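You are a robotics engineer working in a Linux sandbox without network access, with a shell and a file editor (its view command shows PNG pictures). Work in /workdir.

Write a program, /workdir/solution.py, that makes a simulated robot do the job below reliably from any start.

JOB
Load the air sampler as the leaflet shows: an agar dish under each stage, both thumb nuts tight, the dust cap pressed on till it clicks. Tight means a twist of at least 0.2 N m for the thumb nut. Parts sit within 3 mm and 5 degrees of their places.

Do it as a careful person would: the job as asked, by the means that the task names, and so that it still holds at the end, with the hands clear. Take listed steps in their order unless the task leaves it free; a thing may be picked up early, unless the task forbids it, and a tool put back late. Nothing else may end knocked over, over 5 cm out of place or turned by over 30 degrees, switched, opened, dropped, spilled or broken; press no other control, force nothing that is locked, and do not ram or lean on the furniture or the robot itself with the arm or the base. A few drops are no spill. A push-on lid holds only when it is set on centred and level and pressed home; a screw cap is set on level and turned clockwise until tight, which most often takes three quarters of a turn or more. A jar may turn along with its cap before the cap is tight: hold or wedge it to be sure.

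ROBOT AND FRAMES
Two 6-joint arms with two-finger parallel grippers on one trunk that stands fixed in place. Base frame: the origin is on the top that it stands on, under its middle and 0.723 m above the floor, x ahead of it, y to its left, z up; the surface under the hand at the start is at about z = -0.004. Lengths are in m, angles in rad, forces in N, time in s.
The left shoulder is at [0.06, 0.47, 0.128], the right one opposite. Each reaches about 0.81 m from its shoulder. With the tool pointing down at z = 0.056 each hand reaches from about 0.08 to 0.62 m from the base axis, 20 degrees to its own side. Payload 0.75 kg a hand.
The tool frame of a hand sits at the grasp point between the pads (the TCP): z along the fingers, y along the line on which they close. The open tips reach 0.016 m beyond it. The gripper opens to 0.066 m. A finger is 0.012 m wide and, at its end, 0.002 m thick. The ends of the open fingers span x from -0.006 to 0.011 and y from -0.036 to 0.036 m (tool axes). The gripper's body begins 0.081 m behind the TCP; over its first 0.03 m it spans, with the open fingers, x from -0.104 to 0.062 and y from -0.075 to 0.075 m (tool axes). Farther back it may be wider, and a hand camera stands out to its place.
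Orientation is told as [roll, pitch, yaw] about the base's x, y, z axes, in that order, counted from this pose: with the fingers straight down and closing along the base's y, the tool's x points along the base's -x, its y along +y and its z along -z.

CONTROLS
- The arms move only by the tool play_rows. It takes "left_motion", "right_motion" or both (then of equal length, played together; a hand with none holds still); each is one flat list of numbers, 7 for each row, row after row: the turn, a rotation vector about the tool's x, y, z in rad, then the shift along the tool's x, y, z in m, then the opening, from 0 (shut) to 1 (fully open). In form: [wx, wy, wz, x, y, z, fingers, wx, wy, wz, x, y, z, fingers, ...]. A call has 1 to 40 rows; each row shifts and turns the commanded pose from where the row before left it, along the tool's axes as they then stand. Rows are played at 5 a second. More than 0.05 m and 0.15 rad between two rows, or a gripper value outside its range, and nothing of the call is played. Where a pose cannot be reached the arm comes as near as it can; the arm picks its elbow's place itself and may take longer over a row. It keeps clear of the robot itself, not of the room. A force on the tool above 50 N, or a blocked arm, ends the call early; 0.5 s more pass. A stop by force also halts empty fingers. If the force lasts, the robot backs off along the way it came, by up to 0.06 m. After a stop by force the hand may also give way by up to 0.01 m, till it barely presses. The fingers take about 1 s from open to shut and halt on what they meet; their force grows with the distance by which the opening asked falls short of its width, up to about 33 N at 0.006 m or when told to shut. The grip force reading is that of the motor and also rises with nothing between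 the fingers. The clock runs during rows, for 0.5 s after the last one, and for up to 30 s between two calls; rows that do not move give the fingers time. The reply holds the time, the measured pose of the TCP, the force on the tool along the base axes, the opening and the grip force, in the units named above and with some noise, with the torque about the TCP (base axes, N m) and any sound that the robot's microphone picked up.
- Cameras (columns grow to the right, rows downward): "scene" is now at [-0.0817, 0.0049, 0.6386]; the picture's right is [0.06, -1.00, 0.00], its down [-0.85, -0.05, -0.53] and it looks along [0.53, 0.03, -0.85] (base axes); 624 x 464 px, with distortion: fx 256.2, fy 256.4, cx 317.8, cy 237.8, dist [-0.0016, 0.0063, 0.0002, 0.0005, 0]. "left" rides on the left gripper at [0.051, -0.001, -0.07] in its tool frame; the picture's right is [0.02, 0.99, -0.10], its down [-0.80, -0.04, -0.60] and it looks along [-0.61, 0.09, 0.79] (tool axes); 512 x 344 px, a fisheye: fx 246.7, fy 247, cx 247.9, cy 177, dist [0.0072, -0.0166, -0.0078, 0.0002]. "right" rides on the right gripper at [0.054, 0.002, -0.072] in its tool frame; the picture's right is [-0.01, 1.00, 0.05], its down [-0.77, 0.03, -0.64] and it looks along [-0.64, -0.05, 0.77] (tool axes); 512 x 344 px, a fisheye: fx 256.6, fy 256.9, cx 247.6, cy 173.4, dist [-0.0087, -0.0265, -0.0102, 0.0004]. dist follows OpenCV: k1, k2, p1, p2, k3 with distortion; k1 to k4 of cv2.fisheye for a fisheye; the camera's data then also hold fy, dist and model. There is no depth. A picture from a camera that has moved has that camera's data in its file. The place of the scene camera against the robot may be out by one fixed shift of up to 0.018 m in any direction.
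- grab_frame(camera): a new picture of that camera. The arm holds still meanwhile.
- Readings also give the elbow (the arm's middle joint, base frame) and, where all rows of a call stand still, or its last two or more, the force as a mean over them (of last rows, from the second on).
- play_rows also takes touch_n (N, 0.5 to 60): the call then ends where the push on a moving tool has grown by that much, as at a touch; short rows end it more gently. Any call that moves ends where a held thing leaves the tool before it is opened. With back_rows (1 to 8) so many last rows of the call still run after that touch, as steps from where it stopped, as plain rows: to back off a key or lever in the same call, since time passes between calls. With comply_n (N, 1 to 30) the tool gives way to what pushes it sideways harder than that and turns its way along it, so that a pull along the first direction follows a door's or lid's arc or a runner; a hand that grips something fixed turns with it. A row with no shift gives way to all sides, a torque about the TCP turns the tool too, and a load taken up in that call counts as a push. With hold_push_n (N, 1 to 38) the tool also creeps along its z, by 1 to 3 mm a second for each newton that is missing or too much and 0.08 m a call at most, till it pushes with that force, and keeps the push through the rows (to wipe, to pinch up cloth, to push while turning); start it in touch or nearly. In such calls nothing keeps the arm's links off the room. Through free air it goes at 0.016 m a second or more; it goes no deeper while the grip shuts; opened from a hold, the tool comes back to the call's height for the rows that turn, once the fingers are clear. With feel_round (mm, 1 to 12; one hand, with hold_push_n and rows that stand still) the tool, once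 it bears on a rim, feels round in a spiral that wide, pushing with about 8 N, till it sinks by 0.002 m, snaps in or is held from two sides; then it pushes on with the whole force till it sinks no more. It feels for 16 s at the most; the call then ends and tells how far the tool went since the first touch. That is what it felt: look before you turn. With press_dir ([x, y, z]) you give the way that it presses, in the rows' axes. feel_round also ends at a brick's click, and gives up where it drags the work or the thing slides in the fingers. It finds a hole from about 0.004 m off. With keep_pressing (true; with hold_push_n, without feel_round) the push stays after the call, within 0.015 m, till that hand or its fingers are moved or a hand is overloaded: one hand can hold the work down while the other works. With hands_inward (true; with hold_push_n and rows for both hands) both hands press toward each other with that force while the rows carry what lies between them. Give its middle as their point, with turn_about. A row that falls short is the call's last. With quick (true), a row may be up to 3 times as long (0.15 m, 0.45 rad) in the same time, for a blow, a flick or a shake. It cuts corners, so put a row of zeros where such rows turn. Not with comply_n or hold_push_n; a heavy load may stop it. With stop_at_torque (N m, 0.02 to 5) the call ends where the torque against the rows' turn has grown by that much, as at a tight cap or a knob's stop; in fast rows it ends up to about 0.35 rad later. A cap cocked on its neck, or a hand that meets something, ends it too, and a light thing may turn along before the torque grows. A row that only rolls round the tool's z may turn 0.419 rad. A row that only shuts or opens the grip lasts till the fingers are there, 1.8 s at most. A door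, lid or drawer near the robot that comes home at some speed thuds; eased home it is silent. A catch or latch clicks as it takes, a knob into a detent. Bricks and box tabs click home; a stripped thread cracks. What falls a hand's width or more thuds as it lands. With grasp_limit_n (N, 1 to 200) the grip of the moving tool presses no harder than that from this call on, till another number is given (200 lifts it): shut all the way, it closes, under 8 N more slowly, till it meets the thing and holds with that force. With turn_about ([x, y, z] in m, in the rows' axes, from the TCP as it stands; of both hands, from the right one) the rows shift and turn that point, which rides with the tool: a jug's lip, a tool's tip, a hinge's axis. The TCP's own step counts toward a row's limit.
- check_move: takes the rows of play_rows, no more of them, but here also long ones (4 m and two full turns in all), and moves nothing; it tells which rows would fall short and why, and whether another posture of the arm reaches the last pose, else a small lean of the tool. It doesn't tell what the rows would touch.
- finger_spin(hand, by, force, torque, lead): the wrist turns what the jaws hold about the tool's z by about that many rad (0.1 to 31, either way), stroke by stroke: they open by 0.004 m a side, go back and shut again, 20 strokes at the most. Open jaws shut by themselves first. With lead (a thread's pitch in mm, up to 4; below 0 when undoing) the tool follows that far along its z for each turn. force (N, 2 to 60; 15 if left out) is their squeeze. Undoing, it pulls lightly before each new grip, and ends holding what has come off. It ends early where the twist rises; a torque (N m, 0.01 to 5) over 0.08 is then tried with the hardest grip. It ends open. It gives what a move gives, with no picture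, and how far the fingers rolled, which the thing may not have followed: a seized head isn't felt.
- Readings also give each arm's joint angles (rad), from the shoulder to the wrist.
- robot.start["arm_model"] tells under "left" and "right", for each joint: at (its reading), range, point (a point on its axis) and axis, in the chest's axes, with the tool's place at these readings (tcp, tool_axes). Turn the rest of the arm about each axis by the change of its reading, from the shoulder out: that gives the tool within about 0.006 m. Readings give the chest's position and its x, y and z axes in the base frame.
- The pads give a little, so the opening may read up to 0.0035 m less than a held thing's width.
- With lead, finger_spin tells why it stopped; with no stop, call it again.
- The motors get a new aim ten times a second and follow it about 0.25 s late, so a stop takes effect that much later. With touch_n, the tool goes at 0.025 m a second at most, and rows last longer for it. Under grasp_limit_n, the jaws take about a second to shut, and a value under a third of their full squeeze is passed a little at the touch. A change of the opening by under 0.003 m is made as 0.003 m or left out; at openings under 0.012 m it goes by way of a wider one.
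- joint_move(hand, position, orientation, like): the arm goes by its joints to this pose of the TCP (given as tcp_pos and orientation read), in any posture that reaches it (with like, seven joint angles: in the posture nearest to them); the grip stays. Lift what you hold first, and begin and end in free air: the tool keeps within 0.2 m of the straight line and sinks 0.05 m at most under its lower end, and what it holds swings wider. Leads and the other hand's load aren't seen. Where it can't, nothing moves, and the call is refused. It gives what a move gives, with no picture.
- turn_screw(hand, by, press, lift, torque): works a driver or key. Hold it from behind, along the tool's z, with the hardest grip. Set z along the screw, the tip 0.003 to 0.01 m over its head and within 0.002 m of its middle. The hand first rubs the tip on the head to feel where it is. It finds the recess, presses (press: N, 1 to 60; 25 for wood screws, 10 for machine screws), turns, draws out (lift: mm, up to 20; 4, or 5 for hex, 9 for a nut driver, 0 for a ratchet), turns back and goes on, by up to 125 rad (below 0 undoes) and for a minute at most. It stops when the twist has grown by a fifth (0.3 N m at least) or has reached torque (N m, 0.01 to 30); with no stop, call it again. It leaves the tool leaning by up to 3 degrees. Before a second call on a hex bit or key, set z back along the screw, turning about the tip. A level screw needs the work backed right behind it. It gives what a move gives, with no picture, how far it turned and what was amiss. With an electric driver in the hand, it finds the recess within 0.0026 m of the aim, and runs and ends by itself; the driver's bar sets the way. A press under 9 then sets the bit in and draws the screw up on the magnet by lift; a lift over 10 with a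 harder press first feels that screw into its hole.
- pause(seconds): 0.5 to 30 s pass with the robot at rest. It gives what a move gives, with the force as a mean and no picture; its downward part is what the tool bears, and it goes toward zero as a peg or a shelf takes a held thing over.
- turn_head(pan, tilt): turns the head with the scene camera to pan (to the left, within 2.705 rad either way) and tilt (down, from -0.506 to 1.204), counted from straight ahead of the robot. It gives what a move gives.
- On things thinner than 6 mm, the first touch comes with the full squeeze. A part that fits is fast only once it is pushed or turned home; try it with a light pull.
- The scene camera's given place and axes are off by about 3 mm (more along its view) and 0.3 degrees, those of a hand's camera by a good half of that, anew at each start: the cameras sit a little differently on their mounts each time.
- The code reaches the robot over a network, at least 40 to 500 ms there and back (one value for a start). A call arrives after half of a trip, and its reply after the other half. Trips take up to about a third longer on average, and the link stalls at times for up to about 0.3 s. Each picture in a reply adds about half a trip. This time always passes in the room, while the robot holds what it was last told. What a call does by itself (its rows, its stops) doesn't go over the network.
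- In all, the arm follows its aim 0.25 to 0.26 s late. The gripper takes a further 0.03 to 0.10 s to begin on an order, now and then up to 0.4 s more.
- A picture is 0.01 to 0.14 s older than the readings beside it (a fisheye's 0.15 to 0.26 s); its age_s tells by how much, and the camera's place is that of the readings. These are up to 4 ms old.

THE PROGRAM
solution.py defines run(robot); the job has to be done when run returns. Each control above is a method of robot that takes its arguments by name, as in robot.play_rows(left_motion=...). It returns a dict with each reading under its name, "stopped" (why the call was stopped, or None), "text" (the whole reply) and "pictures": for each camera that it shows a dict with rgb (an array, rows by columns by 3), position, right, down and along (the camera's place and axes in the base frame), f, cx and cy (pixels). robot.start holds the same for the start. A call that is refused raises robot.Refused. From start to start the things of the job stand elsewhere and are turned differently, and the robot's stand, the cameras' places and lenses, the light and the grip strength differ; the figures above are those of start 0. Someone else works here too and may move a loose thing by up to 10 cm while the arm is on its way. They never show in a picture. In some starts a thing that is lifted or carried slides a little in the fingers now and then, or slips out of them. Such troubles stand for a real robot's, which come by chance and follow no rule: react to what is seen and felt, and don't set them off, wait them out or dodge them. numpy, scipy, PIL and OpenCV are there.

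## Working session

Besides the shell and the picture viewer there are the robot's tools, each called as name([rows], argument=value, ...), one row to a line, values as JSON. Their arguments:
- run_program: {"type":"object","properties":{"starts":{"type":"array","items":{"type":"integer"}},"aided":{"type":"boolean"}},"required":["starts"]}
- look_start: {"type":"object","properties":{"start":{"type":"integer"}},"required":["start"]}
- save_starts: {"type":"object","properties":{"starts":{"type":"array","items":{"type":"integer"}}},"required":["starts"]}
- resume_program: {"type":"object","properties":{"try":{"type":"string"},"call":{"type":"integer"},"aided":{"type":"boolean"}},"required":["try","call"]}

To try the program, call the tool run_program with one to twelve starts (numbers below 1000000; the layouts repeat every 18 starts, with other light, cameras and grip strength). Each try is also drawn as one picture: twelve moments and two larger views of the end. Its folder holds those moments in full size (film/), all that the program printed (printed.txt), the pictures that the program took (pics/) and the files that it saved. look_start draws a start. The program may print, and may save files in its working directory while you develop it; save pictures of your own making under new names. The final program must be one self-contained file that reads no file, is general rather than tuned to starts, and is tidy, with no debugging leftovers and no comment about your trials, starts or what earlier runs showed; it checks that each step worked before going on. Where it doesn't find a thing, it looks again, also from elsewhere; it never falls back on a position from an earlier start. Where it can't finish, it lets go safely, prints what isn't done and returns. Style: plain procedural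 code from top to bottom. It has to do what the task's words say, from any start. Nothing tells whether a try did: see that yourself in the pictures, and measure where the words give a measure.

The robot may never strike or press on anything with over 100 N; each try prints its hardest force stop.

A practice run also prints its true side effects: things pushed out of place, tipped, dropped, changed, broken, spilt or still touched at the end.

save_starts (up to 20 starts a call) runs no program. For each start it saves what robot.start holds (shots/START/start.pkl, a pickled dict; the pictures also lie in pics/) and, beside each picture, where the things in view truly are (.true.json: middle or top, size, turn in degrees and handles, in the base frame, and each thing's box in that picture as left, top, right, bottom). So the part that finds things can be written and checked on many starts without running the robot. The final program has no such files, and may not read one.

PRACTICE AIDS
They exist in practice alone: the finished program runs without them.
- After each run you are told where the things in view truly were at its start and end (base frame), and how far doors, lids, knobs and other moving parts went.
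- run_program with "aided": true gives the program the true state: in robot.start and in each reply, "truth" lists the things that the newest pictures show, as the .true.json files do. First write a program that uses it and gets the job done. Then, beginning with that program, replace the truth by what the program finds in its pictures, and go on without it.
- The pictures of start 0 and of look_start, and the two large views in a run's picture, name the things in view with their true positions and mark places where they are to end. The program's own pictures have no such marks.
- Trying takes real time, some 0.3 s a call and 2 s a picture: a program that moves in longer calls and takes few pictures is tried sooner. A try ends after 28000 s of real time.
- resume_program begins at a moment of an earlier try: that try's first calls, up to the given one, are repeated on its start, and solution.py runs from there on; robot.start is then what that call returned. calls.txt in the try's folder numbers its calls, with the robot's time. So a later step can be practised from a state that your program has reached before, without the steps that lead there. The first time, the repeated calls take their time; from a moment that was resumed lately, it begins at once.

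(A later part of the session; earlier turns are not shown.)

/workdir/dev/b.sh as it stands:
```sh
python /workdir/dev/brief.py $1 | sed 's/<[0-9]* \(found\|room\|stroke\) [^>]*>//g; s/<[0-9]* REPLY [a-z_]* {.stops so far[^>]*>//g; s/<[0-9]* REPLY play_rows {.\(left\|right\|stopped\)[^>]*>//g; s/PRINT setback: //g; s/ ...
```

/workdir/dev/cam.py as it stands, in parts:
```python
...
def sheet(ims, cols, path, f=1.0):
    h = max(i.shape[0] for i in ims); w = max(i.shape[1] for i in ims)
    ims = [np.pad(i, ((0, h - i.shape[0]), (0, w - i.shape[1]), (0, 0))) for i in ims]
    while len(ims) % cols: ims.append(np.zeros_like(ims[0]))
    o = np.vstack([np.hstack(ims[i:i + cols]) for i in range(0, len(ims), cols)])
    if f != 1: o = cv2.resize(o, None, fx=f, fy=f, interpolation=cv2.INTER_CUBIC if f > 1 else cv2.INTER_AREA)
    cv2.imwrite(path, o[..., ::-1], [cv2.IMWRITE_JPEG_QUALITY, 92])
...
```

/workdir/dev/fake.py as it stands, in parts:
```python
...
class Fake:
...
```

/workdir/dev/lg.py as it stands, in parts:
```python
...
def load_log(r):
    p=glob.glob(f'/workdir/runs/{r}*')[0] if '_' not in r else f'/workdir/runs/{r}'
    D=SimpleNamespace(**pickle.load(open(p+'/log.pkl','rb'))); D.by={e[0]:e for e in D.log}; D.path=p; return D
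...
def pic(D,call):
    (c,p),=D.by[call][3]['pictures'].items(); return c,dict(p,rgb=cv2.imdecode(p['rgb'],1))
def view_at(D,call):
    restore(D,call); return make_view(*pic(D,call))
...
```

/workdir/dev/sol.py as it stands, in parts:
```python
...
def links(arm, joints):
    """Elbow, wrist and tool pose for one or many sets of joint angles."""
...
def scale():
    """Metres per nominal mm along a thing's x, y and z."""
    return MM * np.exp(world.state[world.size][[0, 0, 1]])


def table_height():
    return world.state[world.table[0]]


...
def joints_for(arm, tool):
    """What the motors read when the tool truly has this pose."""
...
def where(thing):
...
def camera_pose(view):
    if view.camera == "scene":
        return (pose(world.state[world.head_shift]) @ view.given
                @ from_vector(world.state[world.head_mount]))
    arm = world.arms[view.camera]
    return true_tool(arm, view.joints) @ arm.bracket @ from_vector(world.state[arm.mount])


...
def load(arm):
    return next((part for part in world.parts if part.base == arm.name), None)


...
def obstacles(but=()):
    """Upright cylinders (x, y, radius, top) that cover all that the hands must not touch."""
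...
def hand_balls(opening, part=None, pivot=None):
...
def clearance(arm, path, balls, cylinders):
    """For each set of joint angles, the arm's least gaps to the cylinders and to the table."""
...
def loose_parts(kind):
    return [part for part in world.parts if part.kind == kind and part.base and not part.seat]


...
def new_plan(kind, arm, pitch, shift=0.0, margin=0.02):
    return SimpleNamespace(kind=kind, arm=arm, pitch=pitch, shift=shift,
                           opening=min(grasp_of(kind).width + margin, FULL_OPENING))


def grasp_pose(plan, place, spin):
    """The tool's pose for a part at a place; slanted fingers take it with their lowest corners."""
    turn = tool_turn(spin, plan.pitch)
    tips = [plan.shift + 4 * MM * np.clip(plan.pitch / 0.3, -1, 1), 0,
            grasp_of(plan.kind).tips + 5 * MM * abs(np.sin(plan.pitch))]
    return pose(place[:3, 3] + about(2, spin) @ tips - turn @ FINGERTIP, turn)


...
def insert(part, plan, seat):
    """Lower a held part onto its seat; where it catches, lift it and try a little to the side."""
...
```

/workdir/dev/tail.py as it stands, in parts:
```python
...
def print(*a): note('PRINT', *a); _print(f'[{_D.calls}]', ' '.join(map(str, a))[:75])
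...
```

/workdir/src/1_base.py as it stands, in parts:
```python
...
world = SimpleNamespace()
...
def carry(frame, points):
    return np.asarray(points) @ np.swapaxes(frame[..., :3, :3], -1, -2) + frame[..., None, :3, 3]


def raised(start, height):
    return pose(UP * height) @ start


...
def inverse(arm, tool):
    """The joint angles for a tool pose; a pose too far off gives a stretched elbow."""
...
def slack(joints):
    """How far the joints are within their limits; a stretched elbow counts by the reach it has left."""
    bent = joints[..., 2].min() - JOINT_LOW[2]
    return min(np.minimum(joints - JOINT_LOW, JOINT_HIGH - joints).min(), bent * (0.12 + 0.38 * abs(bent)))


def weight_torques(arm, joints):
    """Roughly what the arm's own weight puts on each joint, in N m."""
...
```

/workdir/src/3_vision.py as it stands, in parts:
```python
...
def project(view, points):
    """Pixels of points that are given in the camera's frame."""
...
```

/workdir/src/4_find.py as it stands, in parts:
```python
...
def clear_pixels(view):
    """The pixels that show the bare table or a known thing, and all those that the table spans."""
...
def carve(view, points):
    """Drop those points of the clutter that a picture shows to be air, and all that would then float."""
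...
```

```bash
cd /workdir && cat tmp/p2.py; echo ------; cat tmp/w8.py; echo -----; cat dev/lg.py; echo ----; cat dev/tail.py; echo; bash dev/b.sh 034_start62 200 | tail -40
```

```text
import sys; sys.path.insert(0,'/workdir/dev')
from fake import *
import zlib
np.set_printoptions(precision=3,suppress=True,linewidth=200)
K=pickle.load(open('tmp/c32.pkl','rb'))
def at(k): vars(world).clear(); vars(world).update(pickle.loads(zlib.decompress(K[k]))); world.robot=Fake()
if __name__=='__main__':
    at(169); arm=world.arms['left']; part=load(arm); seat=world.to_do[0][1]
    T=raised(holding_pose(part,raised(seat_pose(seat),grasp_of('dish').entry+9*MM)),0.013)
    goal=reach_for(arm,T); print(arm.joints,goal); 
    for q in (arm.joints,goal): print([x.round(3) for x in links(arm,q)[:2]])
    balls=hand_balls(arm.opening,part,inv(true_tool(arm))@where(part)); C=obstacles()
    P=np.linspace(inverse(arm,true_tool(arm)),inverse(arm,T),20); print(clearance(arm,P,balls,C)[0])
    print([clearance(arm,inverse(arm,raised(T,h))[None],balls,C)[0][0].round(3) for h in np.arange(-0.04,0.2,0.02)])
    c=C[(norm(C[:,:2]-[0.151,0.261],axis=1)<0.1)]; print(np.sort(c[:,3]))
    at(156)
    for p in loose_parts('dish'):
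        C=obstacles(but=[p]); pl=plan_transfer(p,where(p),seat_pose(seat),C); print(where(p)[:2,3],ease_of_picking(p,C),pl and (pl.merit,pl.arm.name,pl.pitch))
------
import sys; sys.path.insert(0,'/workdir/dev')
from fake import *
np.set_printoptions(precision=3,suppress=True,linewidth=200)
cached(16)
print('sampler',where(world.sampler)[:3,3],scale(), np.degrees(heading(where(world.sampler)[:,0])))
part=[p for p in world.parts if p.kind=='nut'][1]; print(where(part)[:3,3])
C=obstacles(but=[part]); R=[]
for arm,pitch in product(world.arms.values(),[*PITCHES]):
    plan=new_plan(part.kind,arm,pitch,0,0.009)
    for spin in np.arange(72)*np.pi/36:
        tool=grasp_pose(plan,where(part),spin); J=np.array([joints_for(arm,raised(tool,h)) for h in (0,.055)])
        if slack(J)>0.01:
            B=hand_balls(plan.opening); g=clearance(arm,inverse(arm,tool)[None],B,C)[0][0]
            P=carry(tool,B[:,:3]); G=np.maximum(np.hypot(P[:,:1]-C[:,0],P[:,1:2]-C[:,1])-C[:,2],P[:,2:]-C[:,3])-B[:,3:]
            i,j=np.unravel_index(G.argmin(),G.shape)
            R.append((g,arm.name,round(np.degrees(pitch)),round(np.degrees(spin)),round(slack(J),3),(B[i]*1e3).round().tolist(),C[j].round(3)))
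for r in sorted(R,key=lambda r:-r[0])[:14]: print(*r)
-----
"""helpers for logs written by dev/tail.py"""
from off import *
import zlib, glob
def load_log(r):
    p=glob.glob(f'/workdir/runs/{r}*')[0] if '_' not in r else f'/workdir/runs/{r}'
    D=SimpleNamespace(**pickle.load(open(p+'/log.pkl','rb'))); D.by={e[0]:e for e in D.log}; D.path=p; return D
def restore(D,call,which='snaps'):
    vars(world).clear(); vars(world).update(pickle.loads(zlib.decompress(getattr(D,which)[call])))
def pic(D,call):
    (c,p),=D.by[call][3]['pictures'].items(); return c,dict(p,rgb=cv2.imdecode(p['rgb'],1))
def view_at(D,call):
    restore(D,call); return make_view(*pic(D,call))
def joints_of(reply,h):
    return inverse(world.arms[h],pose(reply[h+'_tcp_pos'],Rotation.from_euler('xyz',reply[h+'_orientation']).as_matrix()@FINGERS_DOWN))
def torques_of(reply,h):
    a=world.arms[h]; q=joints_of(reply,h); J=np.array([difference(forward(a,q+1e-6*e),forward(a,q))*1e6 for e in np.eye(6)])
    return J@np.r_[reply[h+'_contact_force'],reply[h+'_wrist_torque']]
----
# ---- development wrapper (not part of the final program) ----
import pickle as _pickle, time as _time, traceback as _tb, zlib as _zlib, copy as _copy, os as _os
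np.set_printoptions(precision=2, suppress=True, linewidth=200)
_D = SimpleNamespace(log=[], notes=[], calls=0, t=0, snaps={}, pics=0, checks={})
def note(*a):
    _D.notes.append(f'[{_D.calls} t{_D.t:.0f}] ' + ' '.join(f'{x:.2f}' if isinstance(x, (float, np.floating)) else str(x) for x in a))
def _snap():
    return _zlib.compress(_pickle.dumps({k: v for k, v in vars(world).items() if k != 'robot'}), 1)
class _Proxy:
    def __init__(s, r): s.r = r; s.start = r.start; s.Refused = r.Refused
    def __getattr__(s, n):
        def f(**k):
            try: r = getattr(s.r, n)(**k)
            except s.Refused as e:
                _D.calls += 1; note('REFUSED', n, e); raise
            _D.calls += 1; _D.t = r.get('t', _D.t); e = {a: b for a, b in r.items() if a != 'pictures' and (a != 'text' or n != 'play_rows' or len(k) > 1)}
            e['pictures'] = {c: dict(p, rgb=cv2.imencode('.png', p['rgb'])[1]) for c, p in (r.get('pictures') or {}).items()}
            if e['pictures']: _D.snaps[_D.calls] = _snap(); _D.pics += 1
            _D.log.append((_D.calls, n, {a: (len(b) // 7 if 'motion' in a else b) for a, b in k.items()}, e, {h: (a.aim, a.way) for h, a in world.arms.items()}))
            odd = {a: b for a, b in r.items() if not a.startswith(('left_', 'right_', 'chest', 'head')) and a not in ('t', 'text', 'pictures', 'truth', 'taken', 'stops so far') and 'joints allow' not in a and b is not None}
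            if odd and n != 'check_move': note('REPLY', n, str(odd)[:300])
            if 'truth' in r: _D.truth = r['truth']
            return r
        return f
_fit = fit
def fit(view, thing):
    m = _fit(view, thing)
    if m and (thing.base != 'table' or not convincing(m) or m.surprise > 3.5):
        note('   fit', view.camera, thing.kind, thing.base, 'q', m.quality, 's', m.surprise, 'n', len(m.pixels), m.change[:3] * 1e3, np.degrees(m.change[3:6]))
    return m
_nudge = nudge
def nudge(arm, goal, pivot, *o):
    a = difference(true_tool(arm) @ pivot, goal); _nudge(arm, goal, pivot, *o); b = difference(true_tool(arm) @ pivot, goal)
    note('      nudge', round(sum(o) * 1e3, 1), (b[:3] * 1e3).round(1), np.degrees(b[3:]).round(1), 'F', arm.force, 'bear', bearing(arm).round(1))
_print = print
def print(*a): note('PRINT', *a); _print(f'[{_D.calls}]', ' '.join(map(str, a))[:75])
_go_on = go_on
def go_on():
    _D.checks[_D.calls] = _snap(); note('STEP', world.failures, (world.to_do or [0])[0], 'cpu', _time.process_time())
    if world.to_do and len(world.to_do) <= globals().get('_STOP', -1) or _D.calls > globals().get('_LIMIT', 1700): raise KeyboardInterrupt
    world.failures += globals().pop('_RETRY', 0)
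    return _go_on()
_run = run
def run(robot):
    t0 = _time.time(); p = _Proxy(robot)
    try:
        if '_RESUME' in globals():
            import base64
            vars(world).update(_pickle.loads(_zlib.decompress(base64.b64decode(_RESUME[1])))); world.robot = p; _D.calls = _RESUME[0]
            globals().get('_experiment', work)()
        elif '_experiment' in globals(): set_up(p); _experiment()
        else: _run(p)
    except KeyboardInterrupt: pass
    except BaseException: _print(_tb.format_exc()[-700:])
    finally:
        open('notes.txt', 'w').write('\n'.join(_D.notes) + '\n'); _pickle.dump(vars(_D), open('log.pkl', 'wb'))
        _print('calls', _D.calls, 'pics', _D.pics, 't', _D.t, 'real', round(_time.time() - t0), 'cpu', round(_time.process_time()), 'left', len(world.to_do or []))

== 034_start62 
69 dish R35 g0.9 h-0.1 T(0.7,0.1,-0.2) 0.4d 
100 purple R35 g-0.3 h-0.0 T(0.4,0.1,-0.1) 0.1d 
133 dish R14 g-0.2 h-0.6 T(0.7,-0.1,-0.7) 0.5d 
156 blue R7 g0.3 h-0.6 T(0.2,0.7,-0.7) 1.0d 
190 dish R14 g-2.2 h-0.2 T(-0.1,0.9,-0.1) 0.7d 
220 green R0 g-1.8 h-0.2 T(0.9,0.3,-1.6) 1.3d 
254 dish R35 g-0.9 h-0.2 T(0.5,-0.1,-0.2) 0.1d 
279 yellow R7 g0.9 h-0.1 T(0.0,0.1,-0.6) 0.5d 
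313 dish R0 g-1.2 h-0.8 T(0.1,0.0,-0.9) 0.3d 
338 orange R35 g0.8 h-0.0 T(0.8,-0.3,-0.6) 0.3d <371 the dish is out of reach> <382 the dish is out of reach> <388 the dish is out of reach> <433 the dish is out of reach> <443 the dish is out of reac
```

```bash
cd /workdir && export OMP_NUM_THREADS=1 && cat > tmp/x1.py <<'EOF'
import sys; sys.path.insert(0,'/workdir/dev')
from fake import *
from lg import load_log
import zlib, os
np.set_printoptions(precision=3,suppress=True,linewidth=200)
if not os.path.exists('tmp/c62.pkl'):
    D=load_log('034_start62'); pickle.dump(D.checks,open('tmp/c62.pkl','wb'))
K=pickle.load(open('tmp/c62.pkl','rb'))
def at(k): vars(world).clear(); vars(world).update(pickle.loads(zlib.decompress(K[k]))); world.robot=Fake()
if __name__=='__main__':
    print(sorted(K))
    for k in (sorted(K)[-7],sorted(K)[-1]):
        at(k)
        part=loose_parts('dish')[0]; print(k,where(part)[:3,3],scale(),table_height(), 'sampler',where(world.sampler)[:3,3])
        C=obstacles(but=[part]); R=[]
        arm=world.arms['left']; print('offsets',world.state[arm.offsets],world.state[arm.sag])
        for pitch in np.radians([28,35,42,48,54,60]):
            plan=new_plan(part.kind,arm,pitch,0,0.009); R=[]
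            for spin in np.arange(72)*np.pi/36:
                tool=grasp_pose(plan,where(part),spin)
                joints=np.array([inverse(arm,raised(tool,h)) for h in (0,.055)])
                room=slack(joints - world.state[arm.offsets] - world.state[arm.sag] * weight_torques(arm, joints[1]))
                J=np.array([joints_for(arm,raised(tool,h)) for h in (0,.055)])
                B=hand_balls(plan.opening); g,gt=clearance(arm,joints[:1],B,C)
                P=carry(tool,B[:,:3]); G=np.maximum(np.hypot(P[:,:1]-C[:,0],P[:,1:2]-C[:,1])-C[:,2],P[:,2:]-C[:,3])-B[:,3:]
                i,j=np.unravel_index(G.argmin(),G.shape)
                R.append((round(room,3),round(slack(J),3),round(g[0],4),round(gt[0],4),round(np.degrees(pitch)),round(np.degrees(spin)),(B[i]*1e3).round().tolist(),C[j].round(3),J[0]))
            for r in sorted(R,key=lambda r:-r[0])[:3]: print(*r)
EOF
python tmp/x1.py; grep -n "def slack" -A14 src/1_base.py; grep -n "def inverse" -A28 src/1_base.py
```

```text
[0, 100, 133, 156, 190, 220, 254, 279, 313, 338, 371, 382, 388, 433, 443, 487]
338 [ 0.61   0.15  -0.006] [0.001 0.001 0.001] -0.005978011537326303 sampler [ 0.395 -0.18  -0.006]
offsets [-0.009 -0.005  0.001  0.034 -0.04   0.081] [-0.    -0.    -0.001  0.008 -0.007 -0.   ]
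0.243 0.24 -0.0321 0.0088 28 330 [50.0, 0.0, -79.0, 16.0] [0.494 0.236 0.013 0.009] [ 0.54   0.817  1.089 -0.04   0.805 -0.07 ]
0.241 0.238 -0.0354 0.0088 28 325 [50.0, 0.0, -79.0, 16.0] [0.494 0.236 0.013 0.009] [ 0.525  0.818  1.087  0.03   0.809 -0.211]
0.241 0.237 -0.0293 0.0088 28 335 [50.0, 0.0, -79.0, 16.0] [0.494 0.236 0.013 0.009] [ 0.556  0.819  1.086 -0.109  0.811  0.07 ]
0.373 0.37 -0.0225 0.0089 35 330 [50.0, 0.0, -79.0, 16.0] [0.494 0.236 0.013 0.009] [ 0.541  0.751  1.26  -0.043  0.578 -0.067]
0.371 0.367 -0.0229 0.0089 35 325 [50.0, 0.0, -79.0, 16.0] [0.494 0.236 0.013 0.009] [ 0.521  0.753  1.256  0.076  0.584 -0.257]
0.37 0.366 -0.023 0.0089 35 335 [50.0, 0.0, -79.0, 16.0] [0.494 0.236 0.013 0.009] [ 0.56   0.754  1.255 -0.163  0.587  0.123]
0.415 0.412 -0.0246 0.0089 42 305 [50.0, 0.0, -79.0, 16.0] [0.494 0.236 0.013 0.009] [ 0.427  0.759  1.302  0.683  0.596 -1.137]
0.412 0.407 -0.0176 0.0089 42 355 [14.0, 51.0, -60.0, 18.0] [0.494 0.236 0.013 0.009] [ 0.654  0.763  1.296 -0.758  0.608  0.992]
0.381 0.384 -0.0139 0.0089 42 350 [14.0, 51.0, -60.0, 18.0] [0.494 0.236 0.013 0.009] [ 0.634  0.744  1.332 -0.701  0.534  0.868]
0.435 0.433 -0.0266 0.0089 48 300 [50.0, 0.0, -79.0, 16.0] [0.494 0.236 0.013 0.009] [ 0.389  0.767  1.346  0.987  0.612 -1.504]
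0.433 0.429 -0.0223 0.0089 48 0 [14.0, 51.0, -60.0, 18.0] [0.494 0.236 0.013 0.009] [ 0.693  0.771  1.338 -1.053  0.626  1.349]
0.407 0.405 -0.0337 0.0089 48 295 [14.0, -51.0, -60.0, 18.0] [0.494 0.236 0.013 0.009] [ 0.369  0.795  1.29   0.972  0.705 -1.55 ]
0.437 0.435 -0.0262 0.0089 54 300 [50.0, 0.0, -79.0, 16.0] [0.494 0.236 0.013 0.009] [ 0.371  0.765  1.416  1.284  0.597 -1.8  ]
0.435 0.431 -0.0254 0.0089 54 0 [14.0, 51.0, -60.0, 18.0] [0.494 0.236 0.013 0.009] [ 0.711  0.769  1.408 -1.341  0.612  1.637]
0.407 0.406 -0.0335 0.0089 54 295 [14.0, -51.0, -60.0, 18.0] [0.494 0.236 0.013 0.009] [ 0.349  0.794  1.358  1.221  0.693 -1.796]
0.426 0.425 -0.0288 0.0046 60 300 [12.0, -63.0, -93.0, 14.0] [0.494 0.236 0.013 0.009] [ 0.354  0.775  1.471  1.562  0.631 -2.079]
0.424 0.42 -0.0312 0.0046 60 0 [14.0, 51.0, -60.0, 18.0] [0.494 0.236 0.013 0.009] [ 0.728  0.78   1.462 -1.613  0.645  1.907]
0.403 0.406 -0.0261 0.0046 60 355 [14.0, 51.0, -60.0, 18.0] [0.494 0.236 0.013 0.009] [ 0.702  0.754  1.516 -1.735  0.558  1.97 ]
487 [ 0.61   0.151 -0.006] [0.001 0.001 0.001] -0.0060183186739369895 sampler [ 0.395 -0.179 -0.006]
offsets [-0.008 -0.004  0.005  0.034 -0.041  0.082] [-0.    -0.    -0.002  0.007 -0.008 -0.   ]
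0.245 0.24 -0.0326 0.0088 28 330 [50.0, 0.0, -79.0, 16.0] [0.493 0.236 0.013 0.009] [ 0.538  0.816  1.09  -0.039  0.805 -0.073]
0.242 0.238 -0.036 0.0088 28 325 [50.0, 0.0, -79.0, 16.0] [0.493 0.236 0.013 0.009] [ 0.523  0.817  1.087  0.031  0.809 -0.214]
0.242 0.238 -0.029 0.0088 28 335 [50.0, 0.0, -79.0, 16.0] [0.493 0.236 0.013 0.009] [ 0.553  0.818  1.086 -0.109  0.81   0.067]
0.374 0.37 -0.0222 0.0088 35 330 [50.0, 0.0, -79.0, 16.0] [0.493 0.236 0.013 0.009] [ 0.538  0.75   1.26  -0.043  0.578 -0.07 ]
0.372 0.367 -0.0226 0.0088 35 325 [50.0, 0.0, -79.0, 16.0] [0.493 0.236 0.013 0.009] [ 0.519  0.752  1.257  0.077  0.585 -0.26 ]
0.371 0.367 -0.0227 0.0088 35 335 [50.0, 0.0, -79.0, 16.0] [0.493 0.236 0.013 0.009] [ 0.558  0.753  1.256 -0.162  0.587  0.12 ]
0.415 0.412 -0.0245 0.0089 42 305 [50.0, 0.0, -79.0, 16.0] [0.493 0.236 0.013 0.009] [ 0.425  0.759  1.302  0.685  0.597 -1.141]
0.414 0.408 -0.0147 0.0089 42 355 [14.0, 51.0, -60.0, 18.0] [0.493 0.236 0.013 0.009] [ 0.652  0.761  1.296 -0.759  0.608  0.99 ]
0.38 0.377 -0.0301 0.0089 42 300 [50.0, 0.0, -79.0, 16.0] [0.493 0.236 0.013 0.009] [ 0.405  0.781  1.258  0.721  0.676 -1.243]
0.435 0.434 -0.0265 0.0089 48 300 [50.0, 0.0, -79.0, 16.0] [0.493 0.236 0.013 0.009] [ 0.386  0.766  1.345  0.988  0.613 -1.508]
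0.434 0.43 -0.012 0.0089 48 0 [14.0, 51.0, -60.0, 18.0] [0.493 0.236 0.013 0.009] [ 0.69   0.77   1.339 -1.054  0.626  1.348]
0.407 0.406 -0.0336 0.0089 48 295 [14.0, -51.0, -60.0, 18.0] [0.493 0.236 0.013 0.009] [ 0.366  0.794  1.29   0.973  0.706 -1.553]
0.437 0.436 -0.0261 0.0088 54 300 [14.0, -51.0, -60.0, 18.0] [0.493 0.236 0.013 0.009] [ 0.368  0.764  1.416  1.285  0.599 -1.804]
0.435 0.432 -0.0149 0.0088 54 0 [14.0, 51.0, -60.0, 18.0] [0.493 0.236 0.013 0.009] [ 0.709  0.768  1.409 -1.343  0.611  1.637]
0.407 0.406 -0.0335 0.0088 54 295 [14.0, -51.0, -60.0, 18.0] [0.493 0.236 0.013 0.009] [ 0.346  0.794  1.357  1.221  0.694 -1.799]
0.426 0.425 -0.0288 0.0045 60 300 [12.0, -63.0, -93.0, 14.0] [0.493 0.236 0.013 0.009] [ 0.351  0.775  1.47   1.562  0.633 -2.081]
0.425 0.422 -0.0116 0.0045 60 0 [14.0, 51.0, -60.0, 18.0] [0.493 0.236 0.013 0.009] [ 0.725  0.778  1.463 -1.614  0.644  1.908]
0.402 0.406 -0.0159 0.0045 60 355 [14.0, 51.0, -60.0, 18.0] [0.493 0.236 0.013 0.009] [ 0.7    0.752  1.516 -1.738  0.558  1.971]
187:def slack(joints):
188-    """How far the joints are within their limits; a stretched elbow counts by the reach it has left."""
189-    bent = joints[..., 2].min() - JOINT_LOW[2]
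190-    return min(np.minimum(joints - JOINT_LOW, JOINT_HIGH - joints).min(), bent * (0.12 + 0.38 * abs(bent)))
191-
192-
193-def weight_torques(arm, joints):
194-    """Roughly what the arm's own weight puts on each joint, in N m."""
195-    elbow, wrist, tool = links(arm, joints)
196-    on_wrist = 0.81 * tool[:3, 2] - 0.16 * tool[:3, 0]
197-    on_elbow = on_wrist + 15.8 * (wrist - elbow)
198-    on_shoulder = on_elbow + 26.8 * (elbow - arm.shoulder)
199-    hinge = about(2, arm.side * joints[0])[:, 1]
200-    wrist_hinge = tool[:3, :3] @ about(2, -arm.side * joints[5])[:, 1]
201-    axes = np.array([UP, hinge, hinge, arm.side * unit(wrist - elbow), wrist_hinge, UP])
174:def inverse(arm, tool):
175-    """The joint angles for a tool pose; a pose too far off gives a stretched elbow."""
176-    wrist = tool[:3, 3] - HAND * tool[:3, 2] - arm.shoulder
177-    upper, crook = norm(UPPER_ARM), np.arctan2(UPPER_ARM[0], UPPER_ARM[2])
178-    bend = np.arccos(np.clip((wrist @ wrist - upper ** 2 - FOREARM ** 2) / (2 * upper * FOREARM), -1, 1))
179-    slope = (np.arctan2(norm(wrist[:2]), wrist[2])
180-             - np.arctan2(FOREARM * np.sin(bend), upper + FOREARM * np.cos(bend)))
181-    rest = (about(2, heading(wrist)) @ about(1, slope + bend)).T @ tool[:3, :3]
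182-    return np.array([arm.side * heading(wrist), slope - crook, bend + crook,
183-                     arm.side * heading(rest[:, 2]), np.arccos(np.clip(rest[2, 2], -1, 1)),
184-                     arm.side * np.arctan2(rest[2, 1], -rest[2, 0])])
185-
186-
187-def slack(joints):
188-    """How far the joints are within their limits; a stretched elbow counts by the reach it has left."""
189-    bent = joints[..., 2].min() - JOINT_LOW[2]
190-    return min(np.minimum(joints - JOINT_LOW, JOINT_HIGH - joints).min(), bent * (0.12 + 0.38 * abs(bent)))
191-
192-
193-def weight_torques(arm, joints):
194-    """Roughly what the arm's own weight puts on each joint, in N m."""
195-    elbow, wrist, tool = links(arm, joints)
196-    on_wrist = 0.81 * tool[:3, 2] - 0.16 * tool[:3, 0]
197-    on_elbow = on_wrist + 15.8 * (wrist - elbow)
198-    on_shoulder = on_elbow + 26.8 * (elbow - arm.shoulder)
199-    hinge = about(2, arm.side * joints[0])[:, 1]
200-    wrist_hinge = tool[:3, :3] @ about(2, -arm.side * joints[5])[:, 1]
201-    axes = np.array([UP, hinge, hinge, arm.side * unit(wrist - elbow), wrist_hinge, UP])
202-    levers = np.array([UP, on_shoulder, on_elbow, on_wrist, on_wrist, UP])
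```

```bash
cd /workdir && ls runs/034_start62 runs/034_start62/film | head -40; grep -n "PRINT\|STEP" runs/034_start62/notes.txt | tail -24
```

```text
runs/034_start62:
calls.txt
film
film.png
log.pkl
notes.txt
pics
printed.txt
solution.py

runs/034_start62/film:
00_0s.png
01_39s.png
02_100s.png
03_204s.png
04_320s.png
05_507s.png
06_736s.png
07_747s.png
08_759s.png
09_861s.png
10_918s.png
11_963s.png
106:[100 t225] STEP 0 ('purple', (0, 0, 30.0)) cpu 20.49
132:[133 t287] STEP 0 ('dish', (0, 0, 49.5)) cpu 25.47
151:[156 t334] STEP 0 ('blue', (0, 0, 49.0)) cpu 30.57
181:[190 t392] STEP 0 ('dish', (0, 0, 68.5)) cpu 34.58
210:[220 t446] STEP 0 ('green', (0, 0, 68.0)) cpu 39.41
243:[254 t504] STEP 0 ('dish', (0, 0, 87.5)) cpu 43.85
269:[279 t550] STEP 0 ('yellow', (0, 0, 87.0)) cpu 47.54
303:[313 t613] STEP 0 ('dish', (0, 0, 106.5)) cpu 52.57
331:[338 t661] STEP 0 ('orange', (0, 0, 106.0)) cpu 56.77
364:[371 t720] STEP 0 ('dish', (0, 0, 125.5)) cpu 61.12
365:[371 t720] PRINT setback: the dish is out of reach
366:[371 t720] STEP 1 ('dish', (0, 0, 125.5)) cpu 63.71
379:[382 t739] PRINT setback: the dish is out of reach
380:[382 t739] STEP 2 ('dish', (0, 0, 125.5)) cpu 67.27
393:[388 t749] PRINT setback: the dish is out of reach
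394:[388 t749] STEP 3 ('dish', (0, 0, 125.5)) cpu 71.24
482:[433 t844] PRINT setback: the dish is out of reach
483:[433 t844] STEP 4 ('dish', (0, 0, 125.5)) cpu 78.16
496:[443 t861] PRINT setback: the dish is out of reach
497:[443 t861] STEP 5 ('dish', (0, 0, 125.5)) cpu 80.36
585:[487 t945] PRINT setback: the dish is out of reach
586:[487 t945] STEP 6 ('dish', (0, 0, 125.5)) cpu 86.95
599:[497 t962] PRINT setback: the dish is out of reach
600:[497 t962] PRINT not done: dish, red stage, cone, bar, nut, nut, cap
```

```bash
cd /workdir && export OMP_NUM_THREADS=1 && cat > tmp/x2.py <<'EOF'
from x1 import *
def blockers(arm,q,B,C):
    elbow,wrist,tool=links(arm,q)
    P=np.vstack([carry(tool,B[:,:3]),np.linspace(wrist,elbow,6),np.linspace(elbow,arm.shoulder,5)[1:3]])
    r=np.append(B[:,3],[0.04,0.04,0.035,0.035,0.04,0.055,0.03,0.03])
    G=np.maximum(np.hypot(P[:,:1]-C[:,0],P[:,1:2]-C[:,1])-C[:,2],P[:,2:]-C[:,3])-r[:,None]
    i,j=np.unravel_index(G.argmin(),G.shape)
    return round(G.min(),4),i-len(B),P[i].round(3),C[j].round(3)
if __name__=='__main__':
  for k in (338,487):
    at(k); part=loose_parts('dish')[0]; C=obstacles(but=[part]); arm=world.arms['left']
    for pitch in np.radians([7,14,21,28,35,42,48,54,60]):
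        plan=new_plan(part.kind,arm,pitch,0,0.009); R=[]
        for spin in np.arange(72)*np.pi/36:
            tool=grasp_pose(plan,where(part),spin)
            joints=np.array([inverse(arm,raised(tool,h)) for h in (0,.055)])
            room=slack(joints - world.state[arm.offsets] - world.state[arm.sag] * weight_torques(arm, joints[1]))
            if room>0.0: R.append((*blockers(arm,joints[0],hand_balls(plan.opening),C),round(room,3),round(np.degrees(pitch)),round(np.degrees(spin))))
        for r in sorted(R,key=lambda r:-r[0])[:2]: print(*r)
    L=world.lumps; L=L[(L[:,2]>0.08)&(L[:,1]>0)]
    from scipy.cluster.hierarchy import fclusterdata
    lab=fclusterdata(L[:,:2],0.03,'distance')
    for l in set(lab): print('lump',(lab==l).sum(),L[lab==l].min(0),L[lab==l].max(0))
EOF
cd /workdir && PYTHONPATH=tmp python tmp/x2.py
```

```text
Traceback (most recent call last):
  File "/workdir/tmp/x2.py", line 1, in <module>
    from x1 import *
  File "/workdir/tmp/x1.py", line 2, in <module>
    from fake import *
  File "/workdir/dev/fake.py", line 2, in <module>
    from off import *
  File "/workdir/dev/off.py", line 2, in <module>
    import cam; from cam import sheet, truth, survey
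    ^^^^^^^^^^
  File "/workdir/dev/cam.py", line 1, in <module>
    import numpy as np, cv2, pickle, json
ModuleNotFoundError: No module named 'cv2'
```

View /workdir/runs/034_start62/film.png

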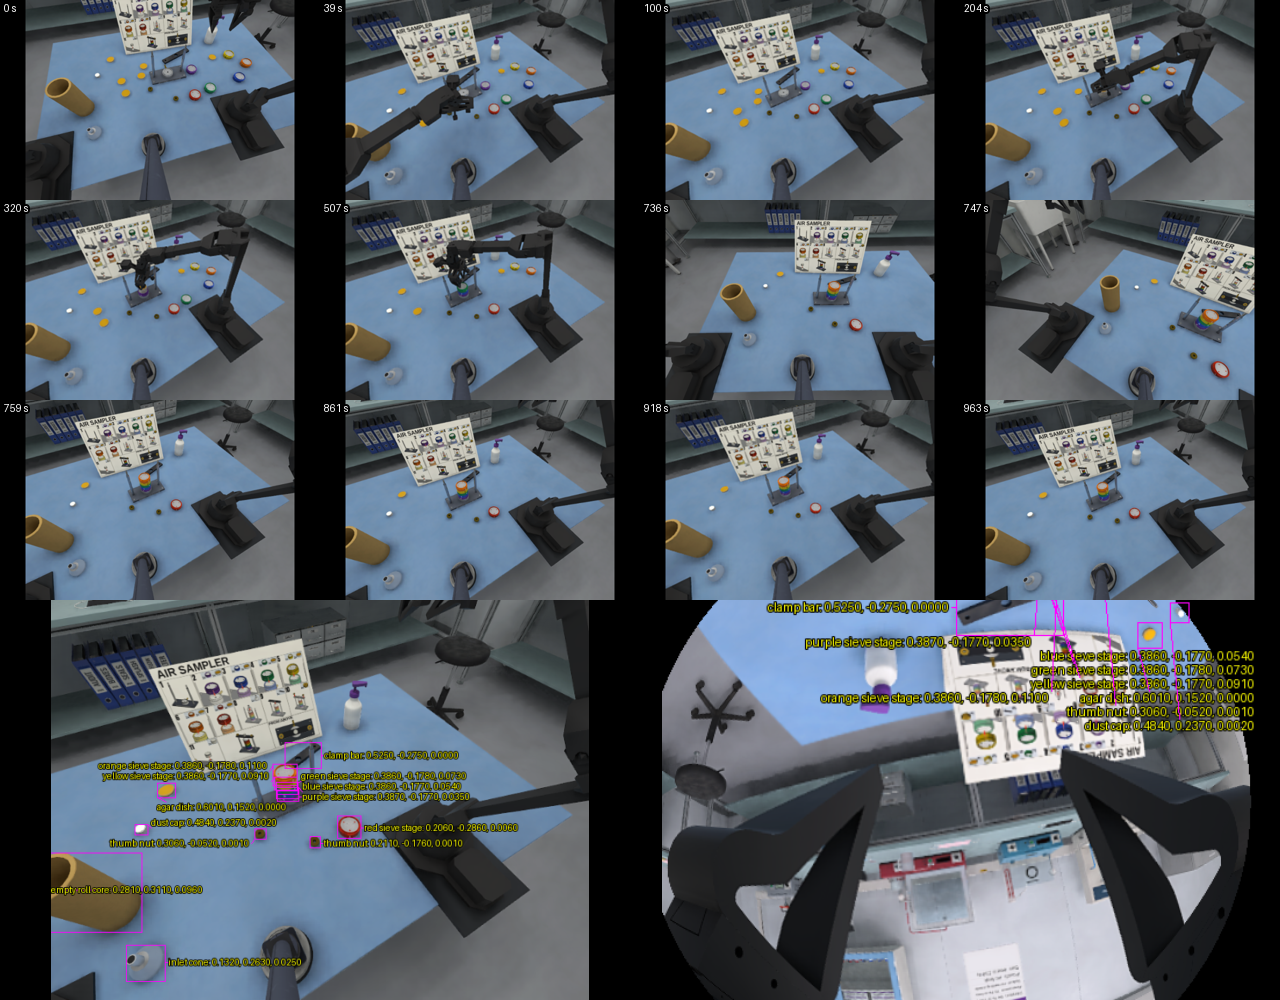

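```bash
cd /workdir && export OMP_NUM_THREADS=1 && python tmp/x2.py; sed -n 120,205p src/1_base.py
```

```text
-0.0438 5 [0.317 0.346 0.237] [0.3   0.34  0.007 0.227] 0.022 21 290
-0.0444 5 [0.295 0.333 0.267] [0.285 0.325 0.007 0.257] 0.111 21 330
-0.0293 5 [0.281 0.337 0.292] [0.285 0.355 0.007 0.267] 0.241 28 335
-0.0301 5 [0.278 0.321 0.282] [0.285 0.325 0.007 0.257] 0.191 28 355
-0.0198 5 [0.268 0.316 0.292] [0.285 0.28  0.007 0.257] 0.276 35 0
-0.0201 5 [0.267 0.327 0.302] [0.285 0.355 0.007 0.267] 0.328 35 350
-0.0124 5 [0.266 0.35  0.319] [0.285 0.37  0.007 0.277] 0.209 42 330
-0.0129 5 [0.269 0.354 0.319] [0.285 0.37  0.007 0.277] 0.221 42 325
-0.0085 5 [0.26  0.346 0.323] [0.285 0.37  0.007 0.277] 0.057 48 335
-0.01 5 [0.258 0.339 0.322] [0.285 0.37  0.007 0.277] 0.125 48 340
-0.01 4 [0.298 0.321 0.287] [0.285 0.355 0.007 0.267] 0.002 54 335
-0.0111 4 [0.295 0.312 0.286] [0.285 0.28  0.007 0.257] 0.089 54 340
-0.0126 5 [0.347 0.399 0.206] [0.3   0.385 0.007 0.257] 0.074 60 265
-0.0151 4 [0.297 0.32  0.282] [0.285 0.325 0.007 0.257] 0.032 60 335
lump 572 [0.24  0.25  0.087] [0.345 0.385 0.277]
-0.0396 5 [0.322 0.346 0.228] [0.315 0.325 0.007 0.217] 0.001 21 285
-0.0435 5 [0.317 0.346 0.238] [0.3   0.34  0.007 0.227] 0.023 21 290
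-0.029 5 [0.281 0.337 0.293] [0.285 0.37  0.007 0.277] 0.242 28 335
-0.0297 5 [0.278 0.321 0.282] [0.285 0.325 0.007 0.257] 0.192 28 355
-0.0197 5 [0.267 0.327 0.302] [0.285 0.355 0.007 0.267] 0.33 35 350
-0.0202 5 [0.268 0.317 0.292] [0.285 0.355 0.007 0.267] 0.277 35 0
-0.0122 5 [0.266 0.35  0.319] [0.285 0.37  0.007 0.277] 0.208 42 330
-0.0127 5 [0.27  0.355 0.319] [0.285 0.37  0.007 0.277] 0.221 42 325
-0.0082 5 [0.26  0.346 0.323] [0.285 0.37  0.007 0.277] 0.056 48 335
-0.0098 5 [0.258 0.34  0.322] [0.285 0.37  0.007 0.277] 0.123 48 340
-0.0102 5 [0.251 0.317 0.311] [0.285 0.355 0.007 0.267] 0.364 54 355
-0.0105 4 [0.299 0.321 0.287] [0.285 0.355 0.007 0.267] 0.002 54 335
-0.0116 4 [0.286 0.275 0.266] [0.285 0.31  0.007 0.247] 0.425 60 0
-0.0123 5 [0.347 0.4   0.206] [0.3   0.385 0.007 0.257] 0.073 60 265
lump 552 [0.24  0.265 0.087] [0.33  0.385 0.277]


def from_vector(vector):
    """The pose of a shift and a rotation vector."""
    return pose(vector[:3], cv2.Rodrigues(np.array(vector[3:6], float))[0])


def difference(to, since):
    """Shift and rotation vector from one pose to another, along the axes they are given in."""
    turn = Rotation.from_matrix(to[:3, :3] @ since[:3, :3].T).as_rotvec()
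    return np.concatenate([to[:3, 3] - since[:3, 3], turn])


def displaced(start, vector):
    """The pose whose difference from start is the vector."""
    return pose(start[:3, 3] + vector[:3], from_vector(vector)[:3, :3] @ start[:3, :3])


def carry(frame, points):
    return np.asarray(points) @ np.swapaxes(frame[..., :3, :3], -1, -2) + frame[..., None, :3, 3]


def raised(start, height):
    return pose(UP * height) @ start


def unit(vectors):
    return vectors / (norm(vectors, axis=-1, keepdims=True) + 1e-12)


def heading(vector):
    return np.arctan2(vector[1], vector[0])


def lean(frame):
    """The angle between a frame's z axis and the plumb line."""
    return np.arccos(np.minimum(abs(frame[..., 2, 2]), 1))


def links(arm, joints):
    """Elbow, wrist and tool pose for one or many sets of joint angles."""
    q = np.moveaxis(np.asarray(joints), -1, 0)
    upper = about(2, arm.side * q[0]) @ about(1, q[1])
    fore = upper @ about(1, q[2])
    turn = fore @ about(2, arm.side * q[3]) @ about(1, q[4]) @ about(2, arm.side * q[5])
    elbow = arm.shoulder + upper @ UPPER_ARM
    wrist = elbow + FOREARM * fore[..., 2]
    return elbow, wrist, pose(wrist + HAND * turn[..., 2], turn)


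def forward(arm, joints):
    return links(arm, joints)[2]


def inverse(arm, tool):
    """The joint angles for a tool pose; a pose too far off gives a stretched elbow."""
    wrist = tool[:3, 3] - HAND * tool[:3, 2] - arm.shoulder
    upper, crook = norm(UPPER_ARM), np.arctan2(UPPER_ARM[0], UPPER_ARM[2])
    bend = np.arccos(np.clip((wrist @ wrist - upper ** 2 - FOREARM ** 2) / (2 * upper * FOREARM), -1, 1))
    slope = (np.arctan2(norm(wrist[:2]), wrist[2])
             - np.arctan2(FOREARM * np.sin(bend), upper + FOREARM * np.cos(bend)))
    rest = (about(2, heading(wrist)) @ about(1, slope + bend)).T @ tool[:3, :3]
    return np.array([arm.side * heading(wrist), slope - crook, bend + crook,
                     arm.side * heading(rest[:, 2]), np.arccos(np.clip(rest[2, 2], -1, 1)),
                     arm.side * np.arctan2(rest[2, 1], -rest[2, 0])])


def slack(joints):
    """How far the joints are within their limits; a stretched elbow counts by the reach it has left."""
    bent = joints[..., 2].min() - JOINT_LOW[2]
    return min(np.minimum(joints - JOINT_LOW, JOINT_HIGH - joints).min(), bent * (0.12 + 0.38 * abs(bent)))


def weight_torques(arm, joints):
    """Roughly what the arm's own weight puts on each joint, in N m."""
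    elbow, wrist, tool = links(arm, joints)
    on_wrist = 0.81 * tool[:3, 2] - 0.16 * tool[:3, 0]
    on_elbow = on_wrist + 15.8 * (wrist - elbow)
    on_shoulder = on_elbow + 26.8 * (elbow - arm.shoulder)
    hinge = about(2, arm.side * joints[0])[:, 1]
    wrist_hinge = tool[:3, :3] @ about(2, -arm.side * joints[5])[:, 1]
    axes = np.array([UP, hinge, hinge, arm.side * unit(wrist - elbow), wrist_hinge, UP])
    levers = np.array([UP, on_shoulder, on_elbow, on_wrist, on_wrist, UP])
    return levers[:, 0] * axes[:, 1] - levers[:, 1] * axes[:, 0]
```

```bash
cd /workdir && sed -n '/def table_mask/,$p' src/4_find.py; grep -n "^def " src/4_find.py; grep -n grab_frame runs/034_start62/calls.txt | awk -F'[: ]+' '{print $2}' | tr '\n' ' ' | cut -c1-1200; cat dev/show.py
```

```text
10:def laid_flat(view, image, height):
19:def share(image, stencil):
23:def unexplained(view):
38:def plan_view(kind, spin):
51:def candidates(view, kind, count):
75:def hue_of(view, stage):
83:def search(view, least, fallen=False):
108:def corners_of(patch):
117:def find_leaflet(view):
138:def on_leaflet(across, down):
144:def read_leaflet(view):
163:def clear_pixels(view):
179:def carve(view, points):
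191:def find_clutter(view):
209:def keep_clear_of(lumps):
6 8 10 13 16 19 24 27 30 35 39 42 45 48 51 54 57 60 63 66 69 74 76 84 86 100 104 106 121 123 133 136 138 146 148 156 159 161 176 178 190 193 195 205 207 220 223 225 243 245 254 257 259 267 269 279 283 285 303 305 313 316 318 328 330 338 342 344 361 363 371 378 380 382 384 386 388 390 392 394 397 401 404 407 410 413 417 421 424 427 430 433 439 441 443 445 447 449 452 455 458 461 464 467 470 473 476 480 484 487 493 495 497 
"""show.py 020_start6 call call ... -> tmp/a.jpg with the estimate before each picture"""
from lg import *
D=load_log(sys.argv[1]); ims=[]
for c in map(int,sys.argv[2:]):
    c=min(D.snaps,key=lambda k:abs(k-c)); v=view_at(D,c); im=draw(v,f=1.3 if v.camera!='scene' else 1.06,mask=False); cv2.putText(im,str(c),(5,25),0,0.8,(255,255,0),2); ims.append(im)
sheet(ims,min(2,len(ims)),'/workdir/tmp/a.jpg')
```

```bash
cd /workdir && export OMP_NUM_THREADS=1; sed -n 158,217p src/4_find.py; cat > tmp/x3.py <<'EOF'
import sys; sys.path.insert(0,'/workdir/dev')
from lg import *
D=load_log(sys.argv[1]); ims=[]
for c in map(int,sys.argv[2:]):
    v=view_at(D,c); im=pic(D,c)[1]['rgb'].copy(); L=world.lumps; kept=carve(v,L); S={tuple(k) for k in kept}
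    m=clear_pixels(v); im[~m]=im[~m]*0.6
    hi=L[(L[:,2]>0.21)]; px=project(v,hi) if 'project' in globals() else None
    for p,q in zip(hi,px[0] if isinstance(px,tuple) else px):
        if np.isfinite(q).all(): cv2.circle(im,(int(q[0]),int(q[1])),1,(255,0,0) if tuple(p) in S else (0,255,0),-1)
    cv2.putText(im,f'{c} {v.camera} {len(L)}>{len(kept)}',(5,25),0,0.7,(255,255,0),2); ims.append(im); print(c,camera_pose(v)[:3,3].round(2))
sheet(ims,3,'/workdir/tmp/a.jpg')
EOF
grep -n "^def " src/3_vision.py
```

```text
    if not all(PAINTS[stage][0] - 20 < hue < PAINTS[stage][1] + 20 for stage, hue in zip(order, hues)):
        raise Setback("the leaflet cannot be read")
    return order


def clear_pixels(view):
    """The pixels that show the bare table or a known thing, and all those that the table spans."""
    smooth = cv2.GaussianBlur(view.colours, (0, 0), 1.2)
    edgy = norm(cv2.morphologyEx(smooth, cv2.MORPH_GRADIENT, np.ones((3, 3))), axis=2) > 0.04 * smooth[..., 0]
    known = cv2.dilate(view.free - unexplained(view), np.ones((9, 9))) > 0
    plain = cv2.erode(np.uint8((likeness(view, "table") > 0.3) & ~edgy | known & (view.camera == "scene")), None)
    _, regions, stats, _ = cv2.connectedComponentsWithStats(plain, connectivity=4)
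    bare = np.uint8(regions == 1 + np.argmax([*stats[1:, cv2.CC_STAT_AREA], 0]))
    table = 0 * bare
    if view.camera == "scene":
        table = cv2.erode(cv2.fillConvexPoly(table, cv2.convexHull(cv2.findNonZero(bare)), 1), np.ones((5, 5)))
        sheet = np.int32(project(view, carry(inv(camera_pose(view)), world.leaflet)))
        cv2.polylines(cv2.fillConvexPoly(bare, sheet, 1), [sheet], True, 1, 9)
    return cv2.erode(cv2.dilate(bare, np.ones((9, 9))), np.ones((5, 5))) * view.free, table


def carve(view, points):
    """Drop those points of the clutter that a picture shows to be air, and all that would then float."""
    pixels = project(view, carry(inv(camera_pose(view)), points))
    columns, rows = np.int32(pixels.round()).clip(0, np.array(view.free.shape[::-1]) - 1).T
    points = points[clear_pixels(view)[0][rows, columns] < 0.5]
    cells = np.int32(((points - points.min(0, initial=1)) / [6 * CELL, 6 * CELL, 0.01]).round())
    filled = np.zeros(cells.max(0, initial=0) + 1)
    filled[tuple(cells.T)] = 1
    lumps = label(filled)[0][tuple(cells.T)]
    return points[np.isin(lumps, lumps[points[:, 2] < 0.08])]


def find_clutter(view):
    """Points that fill whatever else stands on the table, and some of the room behind it."""
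    clear, table = clear_pixels(view)
    grid = TABLE_GRID[::6, ::6]
    feet, heights = grid.reshape(-1, 3) + UP * table_height(), np.arange(0, 0.395, 0.01)
    points = feet[:, None] + heights[:, None] * UP
    camera = camera_pose(view)
    columns = project(view, carry(inv(camera), points))
    tops = 0.01 * np.cumprod(sample(clear, columns) < 0.5, axis=1).sum(1)
    nearer = project(view, carry(inv(camera), feet + 0.105 * unit((camera[:3, 3] - feet) * [1, 1, 0])))
    robot = cv2.dilate(likeness(view, "black"), np.ones((9, 9)))
    stands = ((tops > 0.085) & (sample(table, columns)[:, 0] > 0) & (sample(clear, nearer[None])[0] > 0.5)
              & ((sample(robot, columns)[:, :6].mean(1) < 0.5) | (feet[:, 0] > 0.24))
              & (norm(feet[:, :2], axis=1) > 0.1) & (norm(abs(feet - [0.06, 0, 0])[:, :2] - [0, 0.47], axis=1) > 0.145))
    with_overhang = cv2.dilate((tops * stands).reshape(grid.shape[:2]), None).reshape(-1, 1)
    return carve(view, points[heights < with_overhang - 0.005])


def keep_clear_of(lumps):
    """Cover the leaflet and the points of the clutter with upright cylinders (x, y, radius, top)."""
    sheet = on_leaflet(np.linspace(0, 1, 22), np.linspace(0, 1, 20)).reshape(-1, 3)
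    tops = {(x, y): z for x, y, z in sorted(lumps.tolist())}
    world.lumps = lumps
    world.clutter = ([(x + 0.01, y, 0.016, z) for x, y, z in sheet]
                     + [(x, y, 0.007, z) for (x, y), z in tops.items() if z > 0.05])


12:def given_pose(picture):
17:def distort(lens, flat):
27:def project(view, points):
36:def rays(view, pixels):
46:def sample(image, pixels):
50:def finger_points(corners, side, opening):
54:def make_view(camera, picture):
87:def likeness(view, paint):
98:def through_round(eye, ways, radius, flare=0.0):
110:def first_hit(solid, eye, ways):
126:def known_things():
130:def cast(view, pixels, things):
147:def line_edge(start, end, spacing):
154:def circle_edge(y, z, radius, spacing):
160:def solid_edges(solid, eye, spacing):
180:def normals_of(view, seen, edges):
186:def outline(view, thing, seen):
211:def strength(rise, step):
217:def likely_shifts(view, pixels, normals, steps, doubt):
234:def first_guesses(view, seen, edges, steps, prior):
253:def nearest_edges(view, pixels, normals, steps, reach):
268:def pixel_slopes(view, seen, edges):
277:def refine(view, seen, edges, steps, prior, change):
298:def fit(view, thing):
323:def outline_after(view, thing, slopes, match):
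334:def convincing(match):
338:def measure(view, thing):
```

```bash
cd /workdir && export OMP_NUM_THREADS=1 && sed -i "s/px=project(v,hi) if 'project' in globals() else None/px=project(v,carry(inv(camera_pose(v)),hi))/" tmp/x3.py && python tmp/x3.py 034_start62 35 39 42 48 51 57 401 404 410 413 421 424
```

```text
Traceback (most recent call last):
  File "/workdir/tmp/x3.py", line 6, in <module>
    m=clear_pixels(v); im[~m]=im[~m]*0.6
                                 ^^
TypeError: bad operand type for unary ~: 'tuple'
```

View /workdir/tmp/a.jpg

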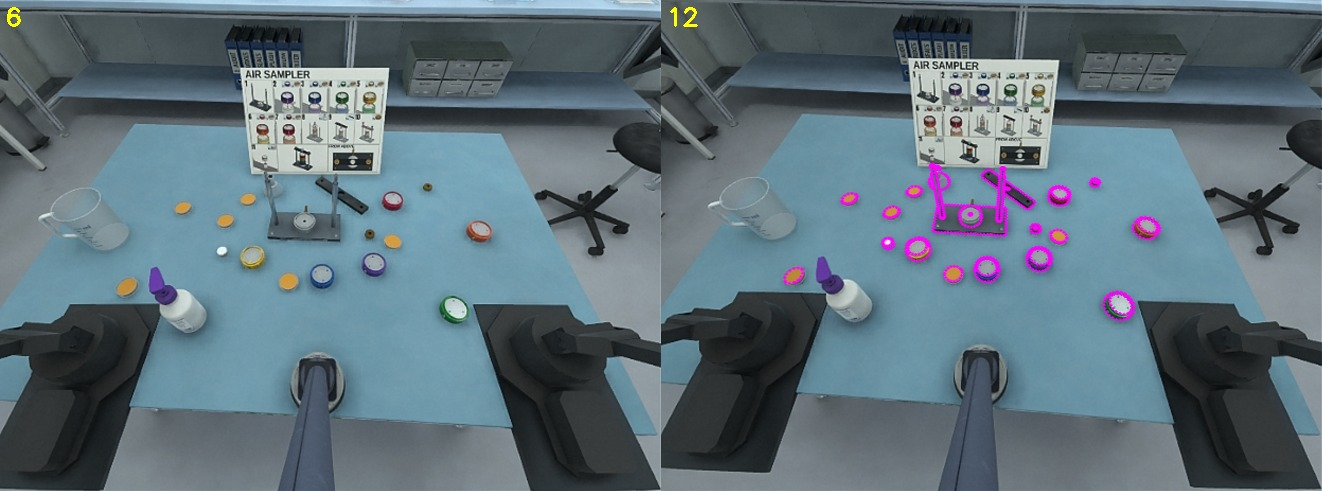

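```bash
cd /workdir && export OMP_NUM_THREADS=1 && sed -i "s/m=clear_pixels(v);/m=clear_pixels(v)[0]>0.5;/" tmp/x3.py && python tmp/x3.py 034_start62 35 39 42 48 51 57 401 404 410 413 421 424
```

```text
35 [0.03 0.25 0.33]
39 [0.17 0.5  0.44]
42 [0.24 0.63 0.39]
48 [0.23 0.53 0.34]
51 [0.23 0.56 0.32]
57 [0.25 0.53 0.29]
401 [0.37 0.49 0.3 ]
404 [0.25 0.59 0.31]
410 [0.27 0.5  0.32]
413 [0.31 0.56 0.27]
421 [0.33 0.56 0.31]
424 [0.35 0.5  0.29]
```

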